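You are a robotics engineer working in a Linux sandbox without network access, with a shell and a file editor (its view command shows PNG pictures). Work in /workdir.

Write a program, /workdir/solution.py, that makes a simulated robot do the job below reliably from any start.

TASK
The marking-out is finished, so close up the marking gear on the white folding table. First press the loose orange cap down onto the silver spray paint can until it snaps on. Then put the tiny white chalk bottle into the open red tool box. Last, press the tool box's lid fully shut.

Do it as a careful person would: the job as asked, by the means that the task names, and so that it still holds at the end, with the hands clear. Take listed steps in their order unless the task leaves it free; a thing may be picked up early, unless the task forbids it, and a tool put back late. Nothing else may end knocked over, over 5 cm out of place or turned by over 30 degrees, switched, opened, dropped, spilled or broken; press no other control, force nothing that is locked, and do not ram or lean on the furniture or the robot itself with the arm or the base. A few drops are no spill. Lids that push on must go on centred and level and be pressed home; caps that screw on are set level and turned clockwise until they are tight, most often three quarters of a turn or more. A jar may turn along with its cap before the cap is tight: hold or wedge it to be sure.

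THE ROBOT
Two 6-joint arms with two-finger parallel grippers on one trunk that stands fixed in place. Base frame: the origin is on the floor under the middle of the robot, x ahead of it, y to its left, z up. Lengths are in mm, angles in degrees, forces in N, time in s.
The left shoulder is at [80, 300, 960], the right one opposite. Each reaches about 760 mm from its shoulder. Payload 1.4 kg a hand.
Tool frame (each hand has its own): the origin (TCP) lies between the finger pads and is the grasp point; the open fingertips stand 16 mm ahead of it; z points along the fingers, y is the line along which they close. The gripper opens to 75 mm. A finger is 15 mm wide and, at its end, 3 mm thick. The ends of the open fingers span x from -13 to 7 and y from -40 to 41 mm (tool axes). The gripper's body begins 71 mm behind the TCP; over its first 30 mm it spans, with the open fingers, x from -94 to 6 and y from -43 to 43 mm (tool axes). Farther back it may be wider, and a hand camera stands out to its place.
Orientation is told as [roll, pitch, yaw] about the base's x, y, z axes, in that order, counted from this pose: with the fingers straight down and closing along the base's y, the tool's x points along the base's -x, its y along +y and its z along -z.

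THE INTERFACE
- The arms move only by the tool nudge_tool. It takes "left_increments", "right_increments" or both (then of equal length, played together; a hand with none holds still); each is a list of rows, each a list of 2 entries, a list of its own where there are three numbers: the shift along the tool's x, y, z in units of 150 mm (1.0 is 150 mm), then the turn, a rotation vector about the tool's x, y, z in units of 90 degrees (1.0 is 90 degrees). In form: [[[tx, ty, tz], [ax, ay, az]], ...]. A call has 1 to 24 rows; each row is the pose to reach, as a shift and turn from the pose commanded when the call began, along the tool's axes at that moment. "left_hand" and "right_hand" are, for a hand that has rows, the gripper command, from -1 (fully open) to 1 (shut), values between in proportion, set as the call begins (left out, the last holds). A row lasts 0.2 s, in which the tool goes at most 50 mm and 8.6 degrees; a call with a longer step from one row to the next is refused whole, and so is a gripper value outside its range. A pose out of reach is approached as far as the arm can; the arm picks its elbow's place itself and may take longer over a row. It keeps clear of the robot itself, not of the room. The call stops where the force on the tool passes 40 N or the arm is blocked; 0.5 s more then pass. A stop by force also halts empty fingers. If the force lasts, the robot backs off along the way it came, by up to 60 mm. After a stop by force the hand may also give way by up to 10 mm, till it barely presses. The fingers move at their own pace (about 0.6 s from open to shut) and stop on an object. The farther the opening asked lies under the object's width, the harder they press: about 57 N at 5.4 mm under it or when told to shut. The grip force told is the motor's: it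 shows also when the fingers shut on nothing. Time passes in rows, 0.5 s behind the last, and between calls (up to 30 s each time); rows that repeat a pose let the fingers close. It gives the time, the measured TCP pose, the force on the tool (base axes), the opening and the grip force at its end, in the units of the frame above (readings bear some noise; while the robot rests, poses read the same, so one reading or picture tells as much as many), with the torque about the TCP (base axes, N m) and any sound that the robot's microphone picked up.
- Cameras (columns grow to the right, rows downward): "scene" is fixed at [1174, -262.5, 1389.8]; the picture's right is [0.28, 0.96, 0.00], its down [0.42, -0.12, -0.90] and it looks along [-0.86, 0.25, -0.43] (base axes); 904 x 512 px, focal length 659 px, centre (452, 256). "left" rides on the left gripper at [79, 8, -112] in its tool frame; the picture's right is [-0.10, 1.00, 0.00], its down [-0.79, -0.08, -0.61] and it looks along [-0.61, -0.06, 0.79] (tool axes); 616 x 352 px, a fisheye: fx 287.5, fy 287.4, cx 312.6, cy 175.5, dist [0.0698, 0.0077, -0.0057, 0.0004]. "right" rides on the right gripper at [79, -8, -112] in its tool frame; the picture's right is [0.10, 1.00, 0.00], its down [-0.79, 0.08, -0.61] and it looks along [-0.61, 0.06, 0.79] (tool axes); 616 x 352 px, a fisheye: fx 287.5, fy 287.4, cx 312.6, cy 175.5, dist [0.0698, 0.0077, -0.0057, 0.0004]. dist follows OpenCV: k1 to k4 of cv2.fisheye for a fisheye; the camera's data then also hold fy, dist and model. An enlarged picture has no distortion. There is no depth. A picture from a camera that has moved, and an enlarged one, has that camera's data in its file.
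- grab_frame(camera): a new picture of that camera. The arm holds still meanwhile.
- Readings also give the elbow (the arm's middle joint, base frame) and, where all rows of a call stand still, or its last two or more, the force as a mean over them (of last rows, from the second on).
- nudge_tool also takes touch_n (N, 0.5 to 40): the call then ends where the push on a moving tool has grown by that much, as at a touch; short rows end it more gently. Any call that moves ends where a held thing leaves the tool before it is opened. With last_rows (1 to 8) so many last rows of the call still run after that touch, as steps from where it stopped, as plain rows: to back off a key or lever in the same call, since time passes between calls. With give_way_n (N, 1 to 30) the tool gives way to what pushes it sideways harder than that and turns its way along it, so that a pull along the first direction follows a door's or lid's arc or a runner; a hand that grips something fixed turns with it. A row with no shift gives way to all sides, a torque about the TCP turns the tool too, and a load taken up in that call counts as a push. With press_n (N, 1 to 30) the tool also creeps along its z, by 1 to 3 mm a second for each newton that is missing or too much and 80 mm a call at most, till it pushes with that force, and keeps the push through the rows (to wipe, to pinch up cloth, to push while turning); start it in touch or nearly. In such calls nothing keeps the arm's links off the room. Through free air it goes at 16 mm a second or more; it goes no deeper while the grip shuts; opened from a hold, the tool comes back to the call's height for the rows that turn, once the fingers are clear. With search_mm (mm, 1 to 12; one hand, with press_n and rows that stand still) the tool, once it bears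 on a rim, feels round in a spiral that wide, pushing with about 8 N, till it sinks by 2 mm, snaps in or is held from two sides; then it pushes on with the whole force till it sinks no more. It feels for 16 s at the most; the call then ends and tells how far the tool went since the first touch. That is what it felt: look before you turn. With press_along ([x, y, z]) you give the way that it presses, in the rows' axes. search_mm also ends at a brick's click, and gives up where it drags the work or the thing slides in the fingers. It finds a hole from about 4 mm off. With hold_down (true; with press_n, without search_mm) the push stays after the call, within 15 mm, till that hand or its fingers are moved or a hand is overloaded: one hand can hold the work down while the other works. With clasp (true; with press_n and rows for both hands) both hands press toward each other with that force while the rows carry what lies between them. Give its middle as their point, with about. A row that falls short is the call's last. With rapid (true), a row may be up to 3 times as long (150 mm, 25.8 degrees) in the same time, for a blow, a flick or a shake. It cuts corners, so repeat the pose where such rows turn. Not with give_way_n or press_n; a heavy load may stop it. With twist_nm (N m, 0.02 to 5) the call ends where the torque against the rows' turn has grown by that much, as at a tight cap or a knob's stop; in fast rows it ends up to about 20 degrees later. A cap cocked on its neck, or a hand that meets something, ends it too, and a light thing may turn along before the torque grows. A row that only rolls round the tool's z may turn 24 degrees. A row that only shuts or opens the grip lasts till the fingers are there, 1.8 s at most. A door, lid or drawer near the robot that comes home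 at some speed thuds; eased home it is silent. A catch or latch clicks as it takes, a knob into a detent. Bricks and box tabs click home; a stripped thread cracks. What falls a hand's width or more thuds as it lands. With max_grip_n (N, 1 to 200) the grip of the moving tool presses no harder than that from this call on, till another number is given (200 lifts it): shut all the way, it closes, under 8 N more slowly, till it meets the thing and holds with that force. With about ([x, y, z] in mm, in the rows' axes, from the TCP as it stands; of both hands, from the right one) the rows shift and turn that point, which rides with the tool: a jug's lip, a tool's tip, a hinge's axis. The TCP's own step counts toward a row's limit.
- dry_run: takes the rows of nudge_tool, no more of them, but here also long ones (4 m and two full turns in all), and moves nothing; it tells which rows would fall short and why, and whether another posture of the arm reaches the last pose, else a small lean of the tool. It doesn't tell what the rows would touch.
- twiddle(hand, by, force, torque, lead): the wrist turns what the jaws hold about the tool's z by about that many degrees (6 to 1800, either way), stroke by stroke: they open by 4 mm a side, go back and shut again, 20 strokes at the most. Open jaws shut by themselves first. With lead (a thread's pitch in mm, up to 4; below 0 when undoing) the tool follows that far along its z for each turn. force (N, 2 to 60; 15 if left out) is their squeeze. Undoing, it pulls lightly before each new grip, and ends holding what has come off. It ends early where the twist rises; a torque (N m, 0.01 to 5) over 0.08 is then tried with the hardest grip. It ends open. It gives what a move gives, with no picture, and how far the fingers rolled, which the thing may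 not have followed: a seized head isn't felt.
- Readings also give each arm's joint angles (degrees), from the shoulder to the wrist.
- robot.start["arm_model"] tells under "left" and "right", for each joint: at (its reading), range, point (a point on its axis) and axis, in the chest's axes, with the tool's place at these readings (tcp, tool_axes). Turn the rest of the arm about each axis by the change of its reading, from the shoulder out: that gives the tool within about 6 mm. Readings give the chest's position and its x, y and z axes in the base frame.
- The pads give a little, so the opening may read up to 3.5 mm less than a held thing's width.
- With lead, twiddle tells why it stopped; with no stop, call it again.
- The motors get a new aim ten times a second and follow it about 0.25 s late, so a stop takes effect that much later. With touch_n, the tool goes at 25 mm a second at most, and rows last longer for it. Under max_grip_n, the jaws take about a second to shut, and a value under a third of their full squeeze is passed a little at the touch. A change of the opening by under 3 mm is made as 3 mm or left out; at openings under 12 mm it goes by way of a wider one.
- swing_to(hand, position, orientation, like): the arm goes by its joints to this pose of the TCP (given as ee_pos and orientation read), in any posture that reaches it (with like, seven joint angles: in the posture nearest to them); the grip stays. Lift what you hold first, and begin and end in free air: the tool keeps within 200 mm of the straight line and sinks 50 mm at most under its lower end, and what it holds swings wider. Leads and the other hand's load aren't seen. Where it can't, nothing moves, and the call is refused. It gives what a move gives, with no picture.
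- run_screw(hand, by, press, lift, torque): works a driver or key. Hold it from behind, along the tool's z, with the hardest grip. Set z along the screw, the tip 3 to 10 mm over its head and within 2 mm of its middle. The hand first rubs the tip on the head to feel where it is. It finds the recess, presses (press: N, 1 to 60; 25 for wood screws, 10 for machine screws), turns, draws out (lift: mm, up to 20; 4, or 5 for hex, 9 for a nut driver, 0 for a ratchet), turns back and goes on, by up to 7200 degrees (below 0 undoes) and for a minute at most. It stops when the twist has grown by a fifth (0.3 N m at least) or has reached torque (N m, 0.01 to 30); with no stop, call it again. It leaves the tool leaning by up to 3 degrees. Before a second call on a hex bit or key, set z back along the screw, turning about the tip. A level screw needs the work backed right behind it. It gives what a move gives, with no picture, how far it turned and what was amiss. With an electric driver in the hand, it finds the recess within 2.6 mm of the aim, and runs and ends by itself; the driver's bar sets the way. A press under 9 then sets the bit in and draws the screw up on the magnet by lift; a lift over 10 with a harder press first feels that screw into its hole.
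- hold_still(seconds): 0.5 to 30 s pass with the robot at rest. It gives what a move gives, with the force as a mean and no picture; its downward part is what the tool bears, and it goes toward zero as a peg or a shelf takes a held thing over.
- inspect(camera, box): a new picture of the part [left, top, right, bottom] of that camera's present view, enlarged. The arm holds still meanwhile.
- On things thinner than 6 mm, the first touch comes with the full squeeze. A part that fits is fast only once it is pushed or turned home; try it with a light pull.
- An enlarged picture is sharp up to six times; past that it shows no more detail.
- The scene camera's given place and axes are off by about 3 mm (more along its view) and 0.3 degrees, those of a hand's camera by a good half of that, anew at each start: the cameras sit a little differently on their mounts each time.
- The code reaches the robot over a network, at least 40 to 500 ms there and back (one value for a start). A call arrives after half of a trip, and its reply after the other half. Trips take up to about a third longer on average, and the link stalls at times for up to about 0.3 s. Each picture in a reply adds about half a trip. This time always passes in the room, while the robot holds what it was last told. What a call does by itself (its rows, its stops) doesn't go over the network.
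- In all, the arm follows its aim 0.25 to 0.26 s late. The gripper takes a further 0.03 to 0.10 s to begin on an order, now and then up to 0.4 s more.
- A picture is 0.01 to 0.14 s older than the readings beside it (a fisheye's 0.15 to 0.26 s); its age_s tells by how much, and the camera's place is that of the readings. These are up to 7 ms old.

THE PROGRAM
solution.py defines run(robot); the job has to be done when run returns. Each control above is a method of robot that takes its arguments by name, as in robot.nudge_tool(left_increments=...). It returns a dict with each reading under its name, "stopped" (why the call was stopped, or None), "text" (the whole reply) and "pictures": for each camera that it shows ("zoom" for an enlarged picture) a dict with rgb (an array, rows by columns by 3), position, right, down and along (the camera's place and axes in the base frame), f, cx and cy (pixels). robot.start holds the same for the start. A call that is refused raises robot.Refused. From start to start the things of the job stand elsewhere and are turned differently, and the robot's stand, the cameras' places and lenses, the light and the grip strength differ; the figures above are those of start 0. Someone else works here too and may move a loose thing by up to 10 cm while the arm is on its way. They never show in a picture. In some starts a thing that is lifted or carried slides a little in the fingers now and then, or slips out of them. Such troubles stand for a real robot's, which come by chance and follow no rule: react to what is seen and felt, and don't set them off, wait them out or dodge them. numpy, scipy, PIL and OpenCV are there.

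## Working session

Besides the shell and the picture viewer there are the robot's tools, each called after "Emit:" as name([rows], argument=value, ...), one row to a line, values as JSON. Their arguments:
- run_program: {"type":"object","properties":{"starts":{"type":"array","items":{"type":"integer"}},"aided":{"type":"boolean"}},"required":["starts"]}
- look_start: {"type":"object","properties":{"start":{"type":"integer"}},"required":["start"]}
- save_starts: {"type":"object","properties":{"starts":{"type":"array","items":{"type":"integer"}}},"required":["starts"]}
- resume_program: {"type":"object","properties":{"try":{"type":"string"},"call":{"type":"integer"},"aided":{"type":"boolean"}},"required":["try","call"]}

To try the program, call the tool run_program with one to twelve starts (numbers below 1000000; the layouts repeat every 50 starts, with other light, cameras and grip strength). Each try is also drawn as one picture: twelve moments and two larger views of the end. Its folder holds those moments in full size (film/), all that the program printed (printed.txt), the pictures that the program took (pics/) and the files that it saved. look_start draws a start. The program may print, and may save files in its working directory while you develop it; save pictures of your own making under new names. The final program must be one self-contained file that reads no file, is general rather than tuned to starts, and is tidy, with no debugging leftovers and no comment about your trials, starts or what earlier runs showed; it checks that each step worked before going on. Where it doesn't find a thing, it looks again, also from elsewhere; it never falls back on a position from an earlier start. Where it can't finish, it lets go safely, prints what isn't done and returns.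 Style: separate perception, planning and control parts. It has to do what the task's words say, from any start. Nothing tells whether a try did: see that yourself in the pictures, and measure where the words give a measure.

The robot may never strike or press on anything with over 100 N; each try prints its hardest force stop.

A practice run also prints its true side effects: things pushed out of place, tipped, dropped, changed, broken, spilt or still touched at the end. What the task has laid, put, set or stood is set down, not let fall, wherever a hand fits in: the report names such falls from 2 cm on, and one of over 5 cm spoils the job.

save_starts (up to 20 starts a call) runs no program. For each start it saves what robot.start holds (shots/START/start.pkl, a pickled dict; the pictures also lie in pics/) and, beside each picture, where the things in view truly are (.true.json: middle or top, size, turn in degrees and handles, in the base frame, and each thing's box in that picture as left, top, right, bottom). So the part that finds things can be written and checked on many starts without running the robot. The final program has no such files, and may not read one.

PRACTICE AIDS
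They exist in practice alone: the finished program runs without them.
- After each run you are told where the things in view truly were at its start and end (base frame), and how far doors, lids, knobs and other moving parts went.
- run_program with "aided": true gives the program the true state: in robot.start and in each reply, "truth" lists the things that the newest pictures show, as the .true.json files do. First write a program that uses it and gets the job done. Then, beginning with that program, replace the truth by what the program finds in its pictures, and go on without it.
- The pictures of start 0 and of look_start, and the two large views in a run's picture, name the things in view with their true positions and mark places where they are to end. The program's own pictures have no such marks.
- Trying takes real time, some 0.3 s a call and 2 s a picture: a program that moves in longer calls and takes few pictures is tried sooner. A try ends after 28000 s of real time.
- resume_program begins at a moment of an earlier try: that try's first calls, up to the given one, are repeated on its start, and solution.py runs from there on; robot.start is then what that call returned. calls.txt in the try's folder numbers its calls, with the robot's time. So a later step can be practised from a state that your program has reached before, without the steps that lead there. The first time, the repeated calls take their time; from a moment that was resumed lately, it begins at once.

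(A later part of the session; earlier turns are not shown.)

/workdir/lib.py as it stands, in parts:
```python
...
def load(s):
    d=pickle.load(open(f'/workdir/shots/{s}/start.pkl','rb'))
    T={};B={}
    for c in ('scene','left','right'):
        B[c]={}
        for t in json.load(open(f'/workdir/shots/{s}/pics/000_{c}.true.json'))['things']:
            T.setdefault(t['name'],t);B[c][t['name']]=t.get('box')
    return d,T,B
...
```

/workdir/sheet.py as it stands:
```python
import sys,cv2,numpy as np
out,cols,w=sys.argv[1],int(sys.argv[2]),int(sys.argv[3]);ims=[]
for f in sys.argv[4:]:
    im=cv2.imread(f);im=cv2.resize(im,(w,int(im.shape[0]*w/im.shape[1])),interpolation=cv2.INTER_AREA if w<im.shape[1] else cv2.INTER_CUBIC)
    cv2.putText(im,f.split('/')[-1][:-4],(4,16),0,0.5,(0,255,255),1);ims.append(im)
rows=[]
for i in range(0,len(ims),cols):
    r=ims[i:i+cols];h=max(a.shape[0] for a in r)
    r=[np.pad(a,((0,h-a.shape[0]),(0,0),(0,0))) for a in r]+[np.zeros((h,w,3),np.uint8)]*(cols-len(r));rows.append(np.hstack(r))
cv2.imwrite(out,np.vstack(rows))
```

```bash
cd /workdir && cat src/30_perception.py src/40_planning.py
```

```text
# =============================================================================================
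# Perception
# =============================================================================================

class View:
    """A picture with its camera. The state corrects the camera's stated pose: a shift, then a turn."""

    def __init__(self, picture, screens=(), pivot=None):
        self.image = cv2.GaussianBlur(picture["rgb"].astype(np.float32), (0, 0), 0.7)
        self.size = np.array(self.image.shape[1::-1])
        self.focal = np.array([picture["f"], picture.get("fy", picture["f"])])
        self.centre = np.array([picture["cx"], picture["cy"]]) - 0.5
        self.fisheye = picture["dist"] if picture.get("model") == "fisheye" else None
        axes = Rotation.from_matrix(np.array([picture[k] for k in ("right", "down", "along")]).T).as_matrix()
        self.stated = frame(picture["position"], axes)
        self.pivot = self.stated[:3, 3] if pivot is None else pivot
        self.own_screens = list(screens)
        self.state = np.zeros(6)

    def correction(self, state=None):
        state = self.state if state is None else state
        return frame(state[:3]) @ turned_about(self.pivot, state[3:])

    def correct(self, motion):
        self.state = np.r_[carry(motion, self.pivot) - self.pivot, rotation_vector(motion[:3, :3])]

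    @property
    def pose(self):
        return self.correction() @ self.stated

    @property
    def eye(self):
        return self.pose[:3, 3]

    def pixels(self, points):
        local = carry(inverse(self.pose), points)
        if self.fisheye is None:
            return local[..., :2] / np.maximum(local[..., 2:], 1e-3) * self.focal + self.centre
        angle = np.minimum(np.arctan2(np.linalg.norm(local[..., :2], axis=-1), local[..., 2]), 1.5)
        bent = angle * np.polyval([*self.fisheye[::-1], 1], angle ** 2)
        return unit(local[..., :2]) * bent[..., None] * self.focal + self.centre

    def rays(self, pixels):
        flat = (np.asarray(pixels, float) - self.centre) / self.focal
        if self.fisheye is None:
            return unit(np.c_[flat, np.ones(len(flat))]) @ self.pose[:3, :3].T
        angle = bent = np.linalg.norm(flat, axis=1)
        for _ in range(8):
            angle = bent / np.polyval([*self.fisheye[::-1], 1], angle ** 2)
        return np.c_[unit(flat) * np.sin(angle)[:, None], np.cos(angle)] @ self.pose[:3, :3].T

    def holds(self, pixels, border=3):
        inside = ((pixels >= border) & (pixels < self.size - 1 - border)).all(axis=-1)
        if self.fisheye is not None:
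            inside &= np.linalg.norm((pixels - self.centre) / self.focal, axis=-1) < 1.1
        return inside

    def hidden(self, points, screens=(), slack=3.0):
        """Which points are behind the robot's own parts or behind the given placed solids."""
        own = [(self.correction() @ pose, solid) for pose, solid in self.own_screens]
        return behind(self.eye, points, own + list(screens), slack)


def behind(eye, points, screens, slack):
    hidden = np.zeros(len(points), bool)
    for pose, solid in screens:
        back = inverse(pose)
        hidden |= solid.hides(carry(back, eye), carry(back, points), slack)
    return hidden


def sample(image, pixels):
    pixels = pixels.astype(np.float32)
    return cv2.remap(image, pixels[..., 0], pixels[..., 1], cv2.INTER_LINEAR, borderMode=cv2.BORDER_REPLICATE)


class Contour:
    """The edges of a thing that a view should show: points, outward normals and tints."""

    def __init__(self, view, thing, others=(), spacing=3.0, clip=True):
        links, eye = thing.links(), view.eye
        step = max(spacing * np.linalg.norm(thing.foot + 60 * UP - eye) / view.focal[0], 0.8)
        pieces = []
        for link, shape, tint in thing.marks:
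            points, normals = shape.outline(carry(inverse(links[link]), eye), step)
            pieces.append(np.c_[carry(links[link], points), normals @ links[link][:3, :3].T,
                                np.tile(np.r_[tint, link], (len(points), 1))])
        rows = np.vstack(pieces)
        rows = rows[~behind(eye, rows[:, :3], thing.screens(), -0.4)]
        self.whole = len(rows)
        if clip:
            rows = rows[view.holds(view.pixels(rows[:, :3]))]
            screens = [screen for other in others if other is not thing for screen in other.screens()]
            rows = rows[~view.hidden(rows[:, :3], screens)]
        self.points, self.normals, self.tints, self.link = rows[:, :3], rows[:, 3:6], rows[:, 6:9], rows[:, 9]
        self.pixels = view.pixels(self.points)
        sight = unit(self.points - eye)
        along = unit(view.pixels(self.points + 0.1 * np.cross(self.normals, sight)) - self.pixels)
        outward = view.pixels(self.points + 0.1 * self.normals) - self.pixels
        across = along[:, ::-1] * [1, -1]
        gain = (across * outward).sum(axis=1) / 0.1
        self.across, self.gain = across * np.sign(gain)[:, None], np.abs(gain)

    def __len__(self):
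        return len(self.points)

    def match(self, view, reach):
        """For each point the offset in pixels to the likeliest edge within reach, and that edge's strength."""
        steps = np.arange(-np.ceil(reach) - 2, np.ceil(reach) + 2.1, 0.5)
        line = self.pixels[:, None] + steps[:, None] * self.across[:, None]
        side = (self.across[:, ::-1] * [1.2, -1.2])[:, None]
        colours = sum(sample(view.image, line + k * side) for k in (-1, 0, 1)) / 3
        fall = colours[:, :-2] - colours[:, 2:]
        tinted = self.tints.any(axis=1)[:, None]
        strength = np.where(tinted, np.einsum("nsc,nc->ns", fall, self.tints), np.sqrt((fall ** 2).mean(axis=2)))
        before, here, after = strength[:, :-2], strength[:, 1:-1], strength[:, 2:]
        peak = (here >= before) & (here > after) & (here > 1.5)
        offsets = steps[2:-2] + 0.25 * (after - before) / np.maximum(2 * here - before - after, 1e-6) * peak
        merit = peak * here / (np.abs(here) + 12) * np.exp(-0.5 * (offsets / (0.7 * reach)) ** 2)
        best = np.arange(len(self)), merit.argmax(axis=1)
        return offsets[best], np.where(peak[best], here[best], 0.0)


def point_rates(body, links_of, contour, free):
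    """How fast each contour point moves across its edge, in pixels per unit of each free part of the state."""
    rates = np.zeros((len(contour), len(free)))
    backs = [inverse(link) for link in links_of(body.state)]
    for column, index in enumerate(free):
        for number, link in enumerate(links_of(body.state + 0.01 * (np.arange(len(body.state)) == index))):
            mine = (contour.link == number) | (len(backs) == 1)
            moved = carry(link @ backs[number], contour.points[mine]) - contour.points[mine]
            rates[mine, column] = (moved * contour.normals[mine]).sum(axis=1) * contour.gain[mine] / 0.01
    return rates


def adjust(views, things, doubts, others=(), reaches=(8, 6, 4, 3, 2, 2, 1.5, 1.5)):
    """Move views and things until the things' contours lie on the pictures' edges.

    doubts maps each view or thing that may move to the standard deviations of its present state.
    """
    free = {body: np.flatnonzero(doubt) for body, doubt in doubts.items()}
    ends = np.cumsum([len(indices) for indices in free.values()])
    columns = {body: slice(end - len(free[body]), end) for body, end in zip(free, ends)}
    prior = np.concatenate([np.asarray(doubts[body], float)[free[body]] for body in free]) ** -2
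    first = np.concatenate([body.state[free[body]] for body in free])
    normal = np.diag(prior)
    for reach in reaches:
        rates, offsets, trust = [], [], []
        for view, thing in itertools.product(views, things):
            contour = Contour(view, thing, [*things, *others])
            if len(contour) < 6:
                continue
            offset, strength = contour.match(view, reach)
            rate = np.zeros((len(contour), ends[-1]))
            if thing in free:
                rate[:, columns[thing]] = point_rates(thing, thing.links, contour, free[thing])
            if view in free:
                rate[:, columns[view]] = -point_rates(view, lambda s: [view.correction(s)], contour, free[view])
            rates.append(rate)
            offsets.append(offset)
            trust.append(strength / (strength + 6) / max(1.0, len(contour) / 150))
        if not rates:
            break
        rates, offsets, trust = np.vstack(rates), np.concatenate(offsets), np.concatenate(trust)
        drift = np.concatenate([body.state[free[body]] for body in free]) - first
        step, scale = np.zeros(ends[-1]), reach
        for _ in range(4):
            weight = trust / (1 + ((offsets - rates @ step) / scale) ** 2) ** 2 / (0.7 + 0.3 * reach) ** 2
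            normal = rates.T @ (weight[:, None] * rates) + np.diag(prior)
            step = np.linalg.solve(normal, rates.T @ (weight * offsets) - prior * drift)
            scale = max(0.7 * scale, 0.8)
        for body in free:
            body.state[free[body]] += step[columns[body]]
    return np.sqrt(np.diag(np.linalg.inv(normal)))


def support(view, thing, others=()):
    """The share of a thing's visible contour that lies on edges, and the share of the contour in sight."""
    contour = Contour(view, thing, others)
    if len(contour) < 6:
        return 0.0, 0.0
    offset, strength = contour.match(view, 2.0)
    return float(np.mean(np.exp(-0.5 * offset ** 2) * np.minimum(strength / 5, 1))), len(contour) / contour.whole


# =============================================================================================
# Planning
# =============================================================================================

TRAVEL_GAP = 22.0
CLUTTER_HEIGHT = 280.0
JOINT_STIFFNESS = np.array([80.0, 80, 80, 10, 10, 10])  # N m per radian
TABLE = Solid.block((100, 1500), (-1500, 1500), (TABLE_Z - 300, TABLE_Z))
TRUNK = [Solid.block((-60, 150), (-450, 450), (790, 849)), Solid.block((-75, -20), (-28, 28), (849, 1700))]


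class Arm:
    """Kinematics of one arm, for many postures at once."""

    def __init__(self, model, chest):
        self.moving = [i for i, axis in enumerate(model["axis"]) if np.any(axis)]
        self.home = np.array(model["at"])[self.moving]
        self.points = carry(chest, np.array(model["point"])[self.moving])
        self.axes = unit(np.array(model["axis"])[self.moving] @ chest[:3, :3].T)
        self.tool = chest @ frame(model["tcp"], Rotation.from_matrix(np.array(model["tool_axes"]).T).as_matrix())
        self.limits = np.array(model["range"])[self.moving] + [4, -4]
        self.limits[2, 0] = 24  # the elbow stays short of its stretched-out singularity
        self.limits[4] += [10, -10]

    def motions(self, postures):
        """How each link has moved from the home posture: an array of postures by links by 4 x 4."""
        postures = np.atleast_2d(postures)
        motion, motions = np.eye(4), []
        for joint, (point, axis) in enumerate(zip(self.points, self.axes)):
            step = np.tile(np.eye(4), (len(postures), 1, 1))
            step[:, :3, :3] = rotation(np.outer(postures[:, joint] - self.home[joint], axis))
            step[:, :3, 3] = point - step[:, :3, :3] @ point
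            motion = motion @ step
            motions.append(motion)
        return np.stack(motions, axis=1)

    def poses(self, postures):
        return self.motions(postures)[:, -1] @ self.tool

    def rates(self, motions, places):
        """For each posture and joint, the shift of a place on the hand and its turn, per radian."""
        axes = np.einsum("njab,jb->nja", motions[..., :3, :3], self.axes)
        points = np.einsum("njab,jb->nja", motions[..., :3, :3], self.points) + motions[..., :3, 3]
        return np.concatenate([np.cross(axes, places[:, None] - points), axes], axis=2)

    def give(self, posture, place, force):
        """The degrees by which the soft joints yield while the hand pushes with a force at a place."""
        levers = self.rates(self.motions(posture), np.atleast_2d(place))[0, :, :3] / 1000
        return np.degrees(levers @ force / JOINT_STIFFNESS)

    def solve(self, poses, seed=None):
        """Postures for tool poses, and which of the poses they reach."""
        poses = np.reshape(poses, (-1, 4, 4))
        postures = np.tile([0, 10, 100, 40, 90, 0.0] if seed is None else seed, (len(poses), 1))
        if seed is None:
            turn = bearing((poses[:, :3, 3] - self.points[0]).T) - bearing(self.points[3] - self.points[0])
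            postures[:, 0] = self.home[0] + turn * self.axes[0, 2]
        for _ in range(25):
            motions = self.motions(postures)
            now = motions[:, -1] @ self.tool
            miss = np.c_[poses[:, :3, 3] - now[:, :3, 3],
                         3 * rotation_vector(poses[:, :3, :3] @ now[:, :3, :3].transpose(0, 2, 1))]
            if np.abs(miss).max() < 0.05:
                break
            rates = self.rates(motions, now[:, :3, 3]) * np.repeat([np.pi / 180, 3], 3)
            step = np.linalg.solve(rates @ rates.transpose(0, 2, 1) + 0.02 * np.eye(6), rates @ miss[..., None])[..., 0]
            step *= np.minimum(1, 25 / (np.abs(step).max(axis=1, keepdims=True) + 1e-9))
            postures = np.clip(postures + step, *self.limits.T)
        return postures, np.abs(miss).max(axis=1) < 0.5

    def slack(self, postures):
        """Degrees left before the nearest joint limit."""
        return np.minimum(postures - self.limits[:, 0], self.limits[:, 1] - postures).min(axis=-1)

    def limbs(self):
        """Balls (x, y, z, radius) that fill the links before the hand, at the home posture, by link."""
        shoulder, elbow, wrist = self.points[1:4]
        knee = elbow + 58 * unit(np.cross(wrist - elbow, self.axes[2])) + 14 * unit(wrist - elbow)
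        return {1: np.c_[np.linspace(shoulder, elbow, 7)[2:], np.full(5, 44.0)],
                2: np.c_[np.linspace(knee, wrist, 10), [46, 40, 37, 35, 35, 35, 35, 36, 40, 44]]}


def hand_balls(opening):
    """Balls (x, y, z, radius) that fill the hand, in the tool frame."""
    balls = []
    for side in (-1, 1):
        for z, rear, radius in ((13, -6, 2.5), (6, -11, 3), (-2, -18, 4), (-11, -27, 5.5), (-22, -36, 7),
                                (-35, -48, 9), (-49, -62, 11), (-61, -84, 12)):
            balls += [(x, side * (opening / 2 + radius), z, radius)
                      for x in np.linspace(rear, 7 - radius, 2 + int(-rear / (radius + 5)))]
    balls += [(x, y, -80, 20) for x in (-76, -44, -12) for y in (-27, 0, 27)]
    balls += [(-44, 0, z, 32) for z in (-115, -140, -165, -190, -212)]
    balls += [(-84, 0, -104, 15), (-95, 0, -168, 36), (-116, 0, -168, 36), (-110, 0, -185, 25)]
    balls += [(x, 0, -113, 9) for x in (-5, 10, 25, 40, 55)] + [(82, y, -115, 18) for y in (-8, 8)]
    return np.array(balls, float)


def load_balls(thing, grasp):
    """Balls round the skin of a held thing, in the tool frame."""
    radius = 8.0
    rings = [circle(thing.radius - radius, z, 12) for z in np.linspace(radius, thing.height - radius, 4)]
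    return np.c_[carry(grasp, np.vstack(rings)), np.full(48, radius)]


def clutter(box):
    """Places beside and behind the box that the cameras have not checked: the arms keep out of them."""
    x, y = box.state[:2]
    height = (TABLE_Z, TABLE_Z + CLUTTER_HEIGHT)
    return [Solid.block((x - 280, 1500), (-1500, y - BOX_HALF_WIDTH - 85), height),
            Solid.block((x - 50, 1500), (y + BOX_HALF_WIDTH + 170, 1500), height),
            Solid.block((x + BOX_HALF_DEPTH + 30, 1500), (-1500, 1500), (TABLE_Z, TABLE_Z + BOX_HEIGHT))]


class Space:
    """The room that one arm, with its load, has among placed solids and the other arm's balls."""

    def __init__(self, arm, error, hand, solids, balls=None):
        self.arm, self.error, self.others = arm, error, balls
        self.parts = {**arm.limbs(), 5: np.c_[carry(arm.tool @ error, hand[:, :3]), hand[:, 3]]}
        self.radii = np.concatenate([part[:, 3] for part in self.parts.values()])
        self.planes = [(solid.planes @ inverse(pose)).astype(np.float32) for pose, solid in solids]
        self.random = np.random.default_rng(0)

    def poses(self, postures):
        return self.arm.poses(postures) @ self.error

    def solve(self, poses, seed=None):
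        return self.arm.solve(np.asarray(poses) @ inverse(self.error), seed)

    def centres(self, postures):
        motions = self.arm.motions(postures)
        return np.concatenate([part[:, :3] @ motions[:, link, :3, :3].transpose(0, 2, 1) + motions[:, link, None, :3, 3]
                               for link, part in self.parts.items()], axis=1)

    def gaps(self, postures):
        """For each posture the least distance to anything."""
        centres = self.centres(postures)
        flat = np.ascontiguousarray(centres.reshape(-1, 3).T, np.float32)
        nearest = np.full(flat.shape[1], 200.0, np.float32)
        for planes in self.planes:
            nearest = np.minimum(nearest, (planes[:, :3] @ flat + planes[:, 3:]).max(axis=0))
        if self.others is not None:
            places = self.others[:, :3].astype(np.float32)
            squares = (places ** 2).sum(axis=1)[:, None] - 2 * places @ flat + (flat ** 2).sum(axis=0)
            nearest = np.minimum(nearest, (np.sqrt(np.abs(squares)) - self.others[:, 3:] - 15).min(axis=0))
        return (nearest.reshape(len(centres), -1) - self.radii).min(axis=1)

    def line(self, one, other, spacing=8.0):
        """Postures from one to the other, so close together that no ball moves farther than the spacing."""
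        centres = self.centres(np.linspace(one, other, 4))
        length = np.linalg.norm(np.diff(centres, axis=0), axis=2).max(axis=1).sum()
        return np.linspace(one, other, 2 + int(length / spacing))

    def route(self, start, goal, gap=TRAVEL_GAP, rounds=400):
        """Corner postures of a free way, or None. Near a tight start or goal less room is asked for."""
        ends = self.centres([start, goal])
        end_gaps = self.gaps([start, goal]) - 1.5

        def free_part(one, other):
            postures = self.line(one, other)
            away = np.linalg.norm(self.centres(postures)[:, None, ::4] - ends[:, ::4], axis=3).mean(axis=2)
            blocked = self.gaps(postures) < np.minimum((end_gaps + 0.15 * away).min(axis=1), gap)
            return postures[:blocked.argmax()] if blocked.any() else postures

        def joins(one, other):
            part = free_part(one, other)
            return len(part) > 0 and np.allclose(part[-1], other)

        def grow(tree, target):
            way = min(tree, key=lambda w: np.linalg.norm((w[-1] - target) * [2, 2, 1.5, 1, 0.7, 0.5]))
            part = free_part(way[-1], target)
            if len(part) < 3:
                return None
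            tree.append(way + [part[-1]])
            return tree[-1]

        if joins(start, goal):
            return [start, goal]
        trees = [[start]], [[goal]]
        for attempt in range(rounds):
            near, far = trees[attempt % 2], trees[1 - attempt % 2]
            pose = self.poses(near[self.random.integers(len(near))][-1])[0]
            size = self.random.choice([0.3, 1.0])
            pose = frame(pose[:3, 3] + size * self.random.normal([-10, 0, 70], 70),
                         rotation(size * self.random.normal(0, 15, 3)) @ pose[:3, :3])
            out = grow(near, self.solve(pose, start + (goal - start) * (attempt % 2))[0][0])
            back = out and grow(far, out[-1])
            if back and np.allclose(back[-1], out[-1]):
                way = out + back[-2::-1]
                return self.straightened(way[::-1] if attempt % 2 else way, joins)
        return None

    @staticmethod
    def straightened(way, joins):
        """Drop the corners that are not needed and pull the others in."""
        for share in (1, 0.5, 1, 0.3):
            i = 1
            while i < len(way) - 1:
                inner = way[i] + share * ((way[i - 1] + way[i + 1]) / 2 - way[i])
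                if joins(way[i - 1], inner) and joins(inner, way[i + 1]):
                    way[i:i + 1] = [] if share == 1 else [inner]
                    i -= share == 1
                i += 1
        return way
```

```bash
cd /workdir && cat src/50_control.py dev/w.py dev/e4.py dev/dbg.py devlib.py; ls; ls runs
```

```text
# =============================================================================================
# Control
# =============================================================================================

class Trouble(Exception):
    """A step did not go as planned."""


class Link:
    """The robot, with its latest readings and the sounds heard since they were last cleared."""

    def __init__(self, robot):
        self.robot, self.readings, self.sounds = robot, robot.start, ""

    def call(self, name, **arguments):
        try:
            reply = getattr(self.robot, name)(**arguments)
        except self.robot.Refused as refusal:
            raise Trouble(f"{name} was refused: {refusal}") from None
        if "left_ee_pos" in reply:
            self.readings = reply
        self.sounds += str(reply.get("heard") or "")
        return reply


class Hand:
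    """One arm. Its poses are true ones: the readings corrected by what its camera has shown."""

    STILL = [[0, 0, 0], [0, 0, 0]]
    MOST_ROWS = 24

    def __init__(self, link, side):
        start = link.robot.start
        self.link, self.side = link, side
        self.arm = Arm(start["arm_model"][side], frame(start["chest position"], np.array(start["chest axes"]).T))
        self.error = np.eye(4)
        self.command = self.stated_pose
        self.load = self.grasp = None

    def reading(self, name):
        return self.link.readings[f"{self.side}_{name}"]

    @property
    def stated_pose(self):
        angles = Rotation.from_euler("xyz", self.reading("orientation"), degrees=True)
        return frame(self.reading("ee_pos"), angles.as_matrix() @ FINGERS_DOWN)

    @property
    def pose(self):
        return self.stated_pose @ self.error

    @property
    def posture(self):
        return np.array(self.reading("joint angles"))[self.arm.moving]

    @property
    def opening(self):
        return self.reading("grip_width")

    def balls(self, opening=None):
        balls = hand_balls(self.opening if opening is None else opening)
        return balls if self.load is None else np.vstack([balls, load_balls(self.load, self.grasp)])

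    def nudge(self, rows, **options):
        return self.link.call("nudge_tool", **{f"{self.side}_increments": rows}, **options)

    def steer(self, commands, step, **options):
        """Lead the commanded pose through poses at step mm a row. Returns why the arm stopped early, or None."""
        way = [self.command, *commands]
        spans = np.array([apart(one, other) for one, other in zip(way, way[1:])])
        ends = np.r_[0, np.cumsum(np.maximum(spans[:, 0] / step, spans[:, 1] / min(7.0, step / 2)) + 1e-6)]
        count = int(np.ceil(ends[-1]))
        places = np.interp(np.arange(1, count + 1) * ends[-1] / count, ends, np.arange(len(way))) - 1e-9
        targets = np.array([between(way[int(p)], way[int(p) + 1], p % 1) for p in places])
        for first in range(0, count, self.MOST_ROWS):
            batch = targets[first:first + self.MOST_ROWS]
            rows = [[(s[:3, 3] / 150).tolist(), (rotation_vector(s[:3, :3]) / 90).tolist()]
                    for s in inverse(self.command) @ batch]
            stopped = self.nudge(rows, **options)["stopped"]
            self.command = self.stated_pose if stopped else batch[-1]
            if stopped:
                return stopped
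        return None

    def follow(self, poses, step=30.0, **options):
        return self.steer(np.asarray(poses) @ inverse(self.error), step, **options)

    def settle(self, target, within=1.0, tries=4):
        """Work off what the joints' friction leaves between the hand and its target."""
        for _ in range(tries):
            distance, angle = apart(self.pose, target)
            if distance < within and angle < 1.5 * within:
                return
            miss = inverse(self.stated_pose) @ target @ inverse(self.error)
            if self.steer([self.command @ between(np.eye(4), miss, 0.8)], 15.0):
                return

    def bear(self, pose, place, force, step=12.0):
        """Command what makes the hand push with a force at a place while it stays at a pose."""
        stated = pose @ inverse(self.error)
        posture = self.posture
        yielded = self.arm.poses([posture, posture + self.arm.give(posture, place, force)])
        return self.steer([stated @ inverse(yielded[0]) @ yielded[1]], step)

    def set_opening(self, opening, force=200):
        command = float(np.clip(1 - 2 * opening / FULL_OPENING, -1, 1))
        return self.nudge([self.STILL], max_grip_n=force, **{f"{self.side}_hand": command})


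CAP,CAN,LID,BOT='marking paint cap','marking paint can','tool box lid','chalk bottle'
class W:
    def __init__(s,robot):
        s.link=Link(robot);s.hands={k:Hand(s.link,k) for k in('left','right')};s.T=true_things()
    def space(s,h,skip=(),opening=None):
        o=[x for x in s.hands.values() if x is not h][0]
        sp=Space(o.arm,o.error,o.balls(),[]);b=np.c_[sp.centres(o.posture)[0],sp.radii];b=b[b[:,3]>=9]
        sol=[(np.eye(4),x) for x in [TABLE,*TRUNK,*clutter(s.T['tool box'])]]+[x for t in s.T.values() if t not in skip and t is not h.load for x in t.obstacles()]
        return Space(h.arm,h.error,h.balls(opening),sol,b)
    def travel(s,h,pose,skip=()):
        import time;t0=time.time()
        sp=s.space(h,skip);q,ok=sp.solve(pose);assert ok[0],q
        way=sp.route(h.posture,q[0]);print('route',len(way),sp.gaps([h.posture,q[0]]),round(time.time()-t0,2),q[0])
        for b in way[1:]:
            st=h.follow(sp.poses(sp.line(h.posture,b,20))[1:]);assert not st,st
        h.settle(pose,2,1)
    def view(s,h):
        p=s.link.call('grab_frame',camera=h.side)['pictures'][h.side];tool=h.stated_pose
        v=View(p,[(tool,x) for x in gripper_solids(h.opening)],tool[:3,3]);v.correct(h.pose@inverse(tool));return v
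    def fix(s,h,wide=False):
        v=s.view(h);th=[t for t in s.T.values() if t is not h.load]
        if h.load: h.load.put(h.pose@h.grasp);v.own_screens+=[(inverse(v.correction())@p,x) for p,x in h.load.screens()]
        sd=adjust([v],th,{v:[5,5,5,3,3,3] if wide else [3,3,3,1.5,1.5,1.5]},reaches=(25,20,15,12,8,6,4,3,2,2,1.5,1.5) if wide else (8,6,4,3,2,2,1.5,1.5))
        h.error=inverse(h.stated_pose)@v.correction()@h.stated_pose
        print('  err',h.error[:3,3],rotation_vector(h.error[:3,:3]),'sd',sd,[round(support(v,t,th)[0],2) for t in th])
        if h.load:
            v.own_screens=v.own_screens[:-1];h.load.put(h.pose@h.grasp)
            sd=adjust([v],[h.load],{h.load:[4,4,4,4,4]});h.grasp=inverse(h.pose)@h.load.pose
            print('  load',h.load.state,'centre',carry(h.load.pose,[0,0,28.5]),sd,support(v,h.load),truth_of(CAP,CAN))
        return v
def run(robot):
    w=W(robot);L,R=w.hands['left'],w.hands['right'];cap,can,box=w.T['cap'],w.T['can'],w.T['tool box']
    w.travel(R,aimed([250,-280,1040],0,20));w.travel(L,aimed([290,200,1010],-30,10));w.fix(L,True)
    g=aimed(cap.foot+[0,0,38],-65,25)
    p=g@frame([0,0,-60]);w.travel(L,p);w.fix(L)
    p=g@frame([0,0,-35]);L.follow([p],10);say(L,'pre');L.settle(p);say(L,'settled');w.fix(L)
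    L.follow([g],5);say(L,'down');L.settle(g);say(L,'at')
    L.set_opening(0,25);say(L,'shut');L.load=cap;L.grasp=inverse(L.pose)@cap.pose
    L.follow([shifted(L.pose,[0,0,40])],10);say(L,'lift');w.fix(L)
    def target(z):
        ref=aimed([0,0,0],bearing(can.foot-L.arm.points[0]),25);cur=ref@L.grasp;sw=np.cross(cur[:3,2],UP);Rr=rotation(unit(sw)*np.degrees(np.arcsin(np.linalg.norm(sw))))@ref[:3,:3]
        return frame(can.foot+[0,0,z]-Rr@L.grasp[:3,3],Rr)
    w.travel(L,target(225));w.fix(L)
    for z in (185,171):
        L.follow([target(z)],5);say(L,z);L.settle(target(z));say(L,z);w.fix(L)
    hold=target(166.5);aim=hold.copy()
    for f in (2,5,8,11,14,17,20,23,26,29):
        L.bear(aim,hold[:3,3],-f*UP);w.view(L);say(L,f'press {f}');print('    ',truth_of(CAP,CAN),rotation_vector(L.pose[:3,:3]@hold[:3,:3].T))
        aim[:2,3]+=.7*(hold[:2,3]-L.pose[:2,3])
        if 'snap' in w.link.sounds:break
    hold[2,3]=L.pose[2,3];L.follow([hold],8);say(L,'eased');w.view(L);print('    ',truth_of(CAP,CAN))
    L.set_opening(75);say(L,'open');L.load=None;cap.state[:]=[*can.foot[:2],906,0,0]
    L.follow([L.pose@frame([0,0,-70])],10);say(L,'back');w.view(L);print('    ',truth_of(CAP,CAN))
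    def pinch(a,back=0,lean=None):
        st=box.state.copy();st[3]=a;lid=box.links(st)[1]
        return aimed(carry(lid,[-150,197,10]),-8,lean or min(180-a-10,92))@frame([0,0,-back])
    L.set_opening(40)
    w.travel(L,pinch(105,60));w.fix(L);L.follow([pinch(105)],10);L.settle(pinch(105));say(L,'at lid');w.view(L)
    L.set_opening(0,20);say(L,'pinched');w.view(L)
    for a in (95,85,75,68):
        L.follow([pinch(a)],6);w.view(L);say(L,a);print('   ',pinch(a)[:3,3],truth_of(LID,'tool box'))
    L.set_opening(30);w.view(L);say(L,'open');print('   ',truth_of(LID,'tool box'))
    L.follow([L.pose@frame([0,0,-60])],6);w.view(L);say(L,'back');print('   ',truth_of(LID,'tool box'))
    w.link.call('hold_still',seconds=10);w.link.call('grab_frame',camera='scene');say(L,'later');print('   ',truth_of(LID,'tool box'))

import pickle as _pickle
np.set_printoptions(precision=1,suppress=True,linewidth=170)
LOG=[];TRUTH={}
_call=Link.call
def _logged(self,name,**a):
    r=_call(self,name,**a)
    for t in r.get('truth',[]) or []: TRUTH[t['name']]=t
    LOG.append((name,{k:(v if 'increments' not in k else [len(v),v[-1]]) for k,v in a.items()},dict(r)))
    return r
Link.call=_logged
def say(h,tag=''):
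    o=h.link.readings;s=h.side;extra=[l for l in o['text'].split('\n') if not l.startswith(('left_','right_','chest','clock','left joints','right joints'))]
    print(f"[{len(LOG)}]",tag,o['clock'],h.pose[:3,3],'F',o[s+'_ft_force'],'w',o[s+'_grip_width'],o[s+'_finger_force'],*extra)
def truth_of(*names):
    return [(n.split()[-1],TRUTH[n].get('centre'),TRUTH[n].get('tilt',TRUTH[n].get('now'))) for n in names if n in TRUTH]
def true_things():
    out={}
    for n,C in (('marking paint cap',Cap),('marking paint can',Can),('chalk bottle',Bottle)):
        if n in TRUTH: out[C.name]=C(*TRUTH[n]['centre'][:2])
    t=TRUTH['tool box'];out['tool box']=ToolBox(*t['centre'][:2],t['yaw']+90);out['tool box'].state[3]=TRUTH['tool box lid']['now']
    return out
_run=run
def run(robot):
    for t in robot.start.get('truth',[]): TRUTH[t['name']]=t
    try: _run(robot)
    finally: _pickle.dump((dict(robot.start),LOG),open('log.pkl','wb'))
import glob,pickle,json,os,sys
_src=''.join(open(f).read() for f in sorted(glob.glob('/workdir/src/[1-5]*.py')))
exec(compile(_src,'src','exec'),globals())
np.set_printoptions(precision=1,suppress=True,linewidth=170)
def tool_of(o,h): return frame(o[h+'_ee_pos'],Rotation.from_euler('xyz',o[h+'_orientation'],degrees=True).as_matrix()@FINGERS_DOWN)
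def true_things(T):
    out={}
    for n,C in (('marking paint cap',Cap),('marking paint can',Can),('chalk bottle',Bottle)):
        if n in T: out[C.name]=C(*T[n]['centre'][:2])
    if 'tool box' in T:
        t=T['tool box'];out['tool box']=ToolBox(*t['centre'][:2],t['yaw']+90)
    return out
def load_start(s):
    d=pickle.load(open(f'/workdir/shots/{s}/start.pkl','rb'));T={}
    for c in ('scene','left','right'):
        for t in json.load(open(f'/workdir/shots/{s}/pics/000_{c}.true.json'))['things']: T.setdefault(t['name'],t)
    return d,true_things(T)
def draw(view,things,k=1.5,others=(),gamma=.8,text=''):
    im=cv2.resize(np.clip(255*(view.image/255)**gamma,0,255).astype(np.uint8),None,fx=k,fy=k,interpolation=cv2.INTER_CUBIC)
    for t in things:
        c=Contour(view,t,[*things,*others])
        if len(c)<1: continue
        o,s=c.match(view,2)
        for u,oo,ss in zip(c.pixels,o,s):
            cv2.circle(im,tuple(np.round(((u+.5)*k-.5)*8).astype(int).tolist()),7,(0,255,0) if ss>3 and abs(oo)<1.2 else (255,0,255),-1,cv2.LINE_AA,3)
    cv2.putText(im,text,(4,16),0,.5,(255,255,0),1)
    return im
def sheet(ims,cols,path='/workdir/view/a.png'):
    h=max(i.shape[0] for i in ims);w=max(i.shape[1] for i in ims)
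    ims=[np.pad(i,((0,h-i.shape[0]),(0,w-i.shape[1]),(0,0))) for i in ims];ims+=[ims[0]*0]*(-len(ims)%cols)
    cv2.imwrite(path,np.vstack([np.hstack(ims[i:i+cols]) for i in range(0,len(ims),cols)])[...,::-1])
dev
devlib.py
lib.py
mont.py
ovbox.py
pics
runs
sheet.py
shots
solution.py
src
start0
tab.py
tab2.py
view
002_start1
004_start3
005_start3
006_start3
007_start3
008_start3
```

```bash
cd /workdir && tail -n 22 runs/008_start3/printed.txt | cut -c1-260; cat runs/008_start3/calls.txt | cut -c1-100 | tail -n 45; ls runs/008_start3 runs/008_start3/pics | head -80
```

```text
     [('cap', [379.0, 79.0, 933.0], 0), ('can', [379.0, 79.0, 842.0], 0)]
[44] open 41.2 [381.   81.3 943. ] F [0.3, -0.1, 0.3] w 74.9 0.0
[45] back 43.4 [ 358.8   97.  1000.5] F [0.4, -0.3, -2.2] w 74.9 0.0
     [('cap', [379.0, 79.0, 933.0], 0), ('can', [379.0, 79.0, 842.0], 0)]
route 2 [23.  29.4] 0.01 [15.4 27.2 80.9  7.  96.7  0.9]
  err [ 4.4  3.6 -4.3] [ 0.5 -0.  -1.8] sd [2.5 0.3 1.4 0.1 0.9 0.3] [0.0, 0.0, 0.0, 0.7]
[53] at lid 51.6 [ 684.4  156.5 1006.6] F [-12.0, 3.4, -3.4] w 40.0 0.1
[55] pinched 54.8 [ 685.   158.6 1006.1] F [-7.6, 1.6, 0.4] w 3.8 21.3
[58] 95 56.7 [ 664.8  158.8 1011.7] F [9.5, -2.4, 0.5] w 3.8 21.4
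    [ 659.   157.  1012.6] [('lid', [691.0, -40.0, 966.0], 96.8), ('box', [530.0, -40.0, 801.0], 0)]
[60] 85 58.4 [ 638.5  158.4 1014.1] F [10.4, -2.9, -0.8] w 3.8 21.3
    [ 632.9  157.  1014.3] [('lid', [672.0, -40.0, 974.0], 86.7), ('box', [530.0, -40.0, 801.0], 0)]
[62] 75 60.1 [ 612.1  159.1 1012. ] F [8.0, -2.3, -1.9] w 4.2 22.1
    [ 606.8  157.  1011.5] [('lid', [653.0, -40.0, 978.0], 76.6), ('box', [530.0, -40.0, 801.0], 0)]
[64] 68 61.6 [ 595.1  161.  1010.4] F [8.5, -2.2, -1.3] w 4.2 22.1
    [ 589.1  157.  1006.8] [('lid', [641.0, -37.0, 979.0], 72.9), ('box', [526.0, -38.0, 801.0], 0)]
[66] open 63.1 [ 595.4  161.5 1010.1] F [0.6, 0.2, -0.2] w 30.1 0.0
    [('lid', [699.0, -36.0, 958.0], 104.1), ('box', [526.0, -38.0, 801.0], 0)]
[68] back 65.8 [ 537.6  168.7 1001.6] F [3.1, -1.0, -1.1] w 30.1 0.0
    [('lid', [700.0, -36.0, 957.0], 105.0), ('box', [526.0, -38.0, 801.0], 0)]
[70] later 76.5 [ 537.2  168.6 1001.4] F [3.1, -0.8, -1.5] w 30.1 0.0
    [('lid', [700.0, -36.0, 957.0], 105.0), ('box', [526.0, -38.0, 801.0], 0)]
26 29.4 s nudge_tool
27 29.5 s grab_frame
28 31.4 s nudge_tool
29 32.2 s nudge_tool
30 33.0 s nudge_tool
31 33.1 s grab_frame
32 34.2 s nudge_tool
33 34.2 s grab_frame
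34 35.1 s nudge_tool
35 35.1 s grab_frame
36 36.0 s nudge_tool
37 36.0 s grab_frame
38 36.9 s nudge_tool
39 36.9 s grab_frame
40 37.8 s nudge_tool
41 37.9 s grab_frame
42 39.9 s nudge_tool
43 40.0 s grab_frame
44 41.2 s nudge_tool
45 43.4 s nudge_tool
46 43.5 s grab_frame
47 44.5 s nudge_tool
48 47.1 s nudge_tool
49 48.0 s nudge_tool
50 48.1 s grab_frame
51 50.1 s nudge_tool
52 50.9 s nudge_tool
53 51.6 s nudge_tool
54 51.7 s grab_frame
55 54.8 s nudge_tool
56 55.1 s grab_frame
57 56.7 s nudge_tool
58 56.8 s grab_frame
59 58.4 s nudge_tool
60 58.5 s grab_frame
61 60.1 s nudge_tool
62 60.2 s grab_frame
63 61.6 s nudge_tool
64 61.7 s grab_frame
65 63.1 s nudge_tool
66 63.2 s grab_frame
67 65.8 s nudge_tool
68 65.9 s grab_frame
69 76.5 s hold_still
70 76.6 s grab_frame
runs/008_start3:
calls.txt
film
film.png
log.pkl
pics
printed.txt
solution.py

runs/008_start3/pics:
000_left.json
000_left.png
000_right.json
000_right.png
000_scene.json
000_scene.png
007_left.json
007_left.png
009_left.json
009_left.png
015_left.json
015_left.png
021_left.json
021_left.png
025_left.json
025_left.png
032_left.json
032_left.png
037_left.json
037_left.png
039_left.json
039_left.png
041_left.json
041_left.png
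043_left.json
043_left.png
045_left.json
045_left.png
047_left.json
047_left.png
050_left.json
050_left.png
053_left.json
053_left.png
058_left.json
058_left.png
062_left.json
062_left.png
065_left.json
065_left.png
067_left.json
067_left.png
069_left.json
069_left.png
072_left.json
072_left.png
074_left.json
074_left.png
076_left.json
076_left.png
079_left.json
079_left.png
082_scene.json
082_scene.png
```

View /workdir/runs/008_start3/film.png

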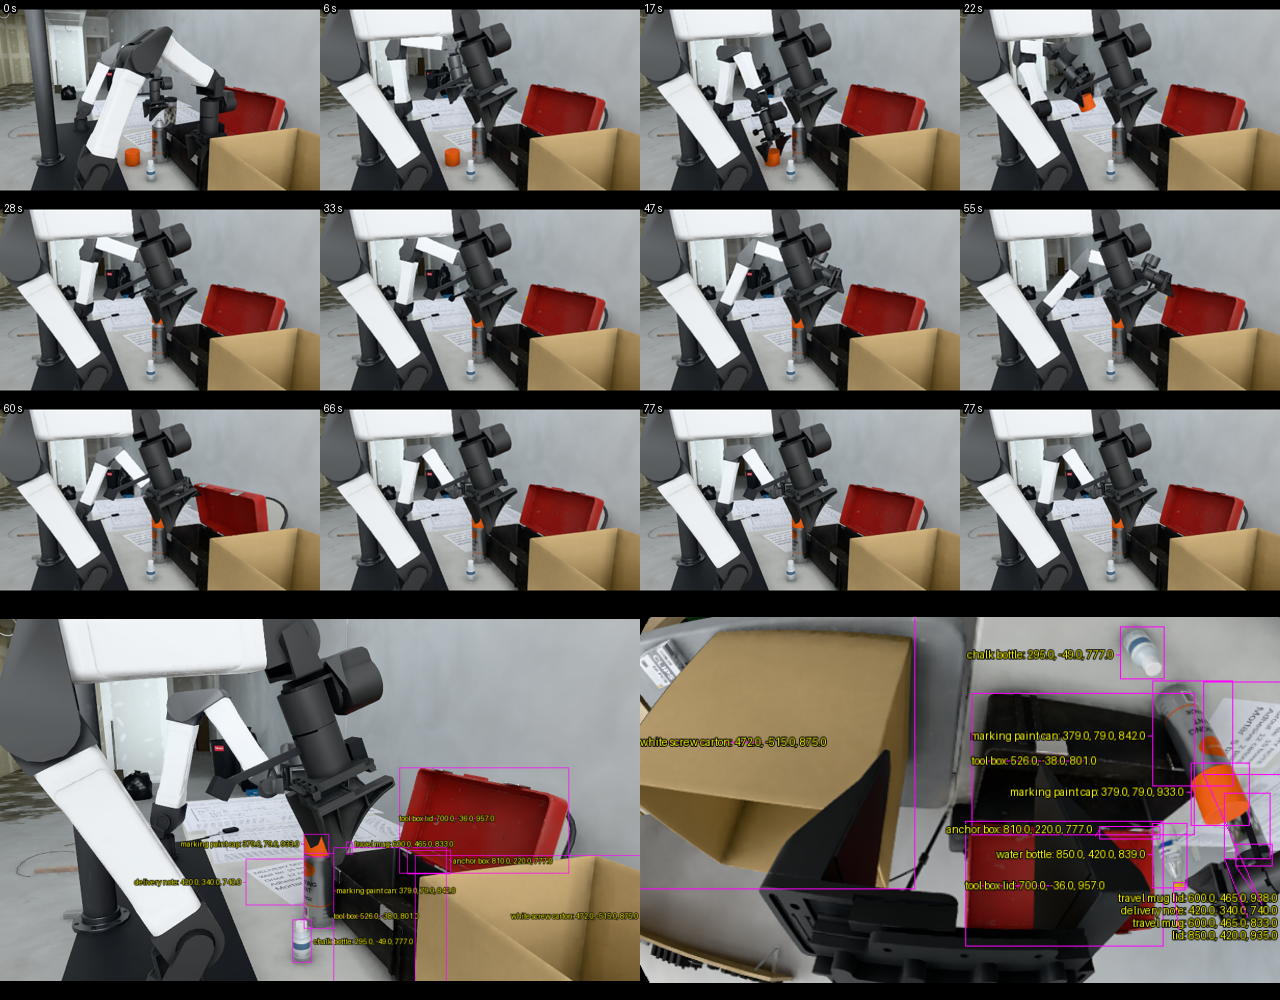

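```bash
cd /workdir && python sheet.py view/a.png 2 700 runs/008_start3/pics/058_left.png runs/008_start3/pics/062_left.png runs/008_start3/pics/069_left.png runs/008_start3/pics/074_left.png runs/008_start3/film/*60*.png runs/008_start3/pics/079_left.png 2>&1 | tail -3; ls runs/008_start3/film; python - <<'E'
import json
for s in (3,2,9):
    for t in json.load(open(f'/workdir/shots/{s}/pics/000_scene.true.json'))['things']:
        if 'tool box' in t['name']: print(s,t)
E
```

```text
00_0s.png
01_6s.png
02_17s.png
03_22s.png
04_28s.png
05_33s.png
06_47s.png
07_55s.png
08_60s.png
09_66s.png
10_77s.png
11_77s.png
3 {'name': 'tool box', 'centre': [530.0, -40.0, 801.0], 'size': [400.0, 208.0, 123.0], 'yaw': -90.0, 'tilt': 0, 'foot_top_z': [740.0, 863.0], 'box': [471, 325, 589, 512]}
3 {'name': 'tool box lid', 'centre': [705.0, -40.0, 957.0], 'handles': [[697.0, -40.0, 1069.0]], 'moves': 'turns', 'axis': [0.0, 1.0, 0.0], 'pivot': [636.0, -40.0, 864.0], 'now': 105.0, 'shut_open': [0.0, 105.0], 'box': [586, 214, 807, 358]}
2 {'name': 'tool box', 'centre': [568.0, -98.0, 801.0], 'size': [400.0, 208.0, 123.0], 'yaw': 91.0, 'tilt': 0, 'foot_top_z': [740.0, 863.0], 'box': [432, 123, 655, 268]}
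2 {'name': 'tool box lid', 'centre': [393.0, -101.0, 957.0], 'handles': [[401.0, -101.0, 1069.0]], 'moves': 'turns', 'axis': [0.02, -1.0, 0.0], 'pivot': [462.0, -100.0, 864.0], 'now': 105.0, 'shut_open': [0.0, 105.0], 'box': [412, 221, 654, 313]}
9 {'name': 'tool box', 'centre': [666.0, -36.0, 801.0], 'size': [400.0, 208.0, 123.0], 'yaw': 83.0, 'tilt': 0, 'foot_top_z': [740.0, 863.0], 'box': [309, 295, 452, 398]}
9 {'name': 'tool box lid', 'centre': [492.0, -16.0, 957.0], 'handles': [[500.0, -17.0, 1069.0]], 'moves': 'turns', 'axis': [-0.11, -0.99, 0.0], 'pivot': [561.0, -24.0, 864.0], 'now': 105.0, 'shut_open': [0.0, 105.0], 'box': [384, 243, 496, 354]}
```

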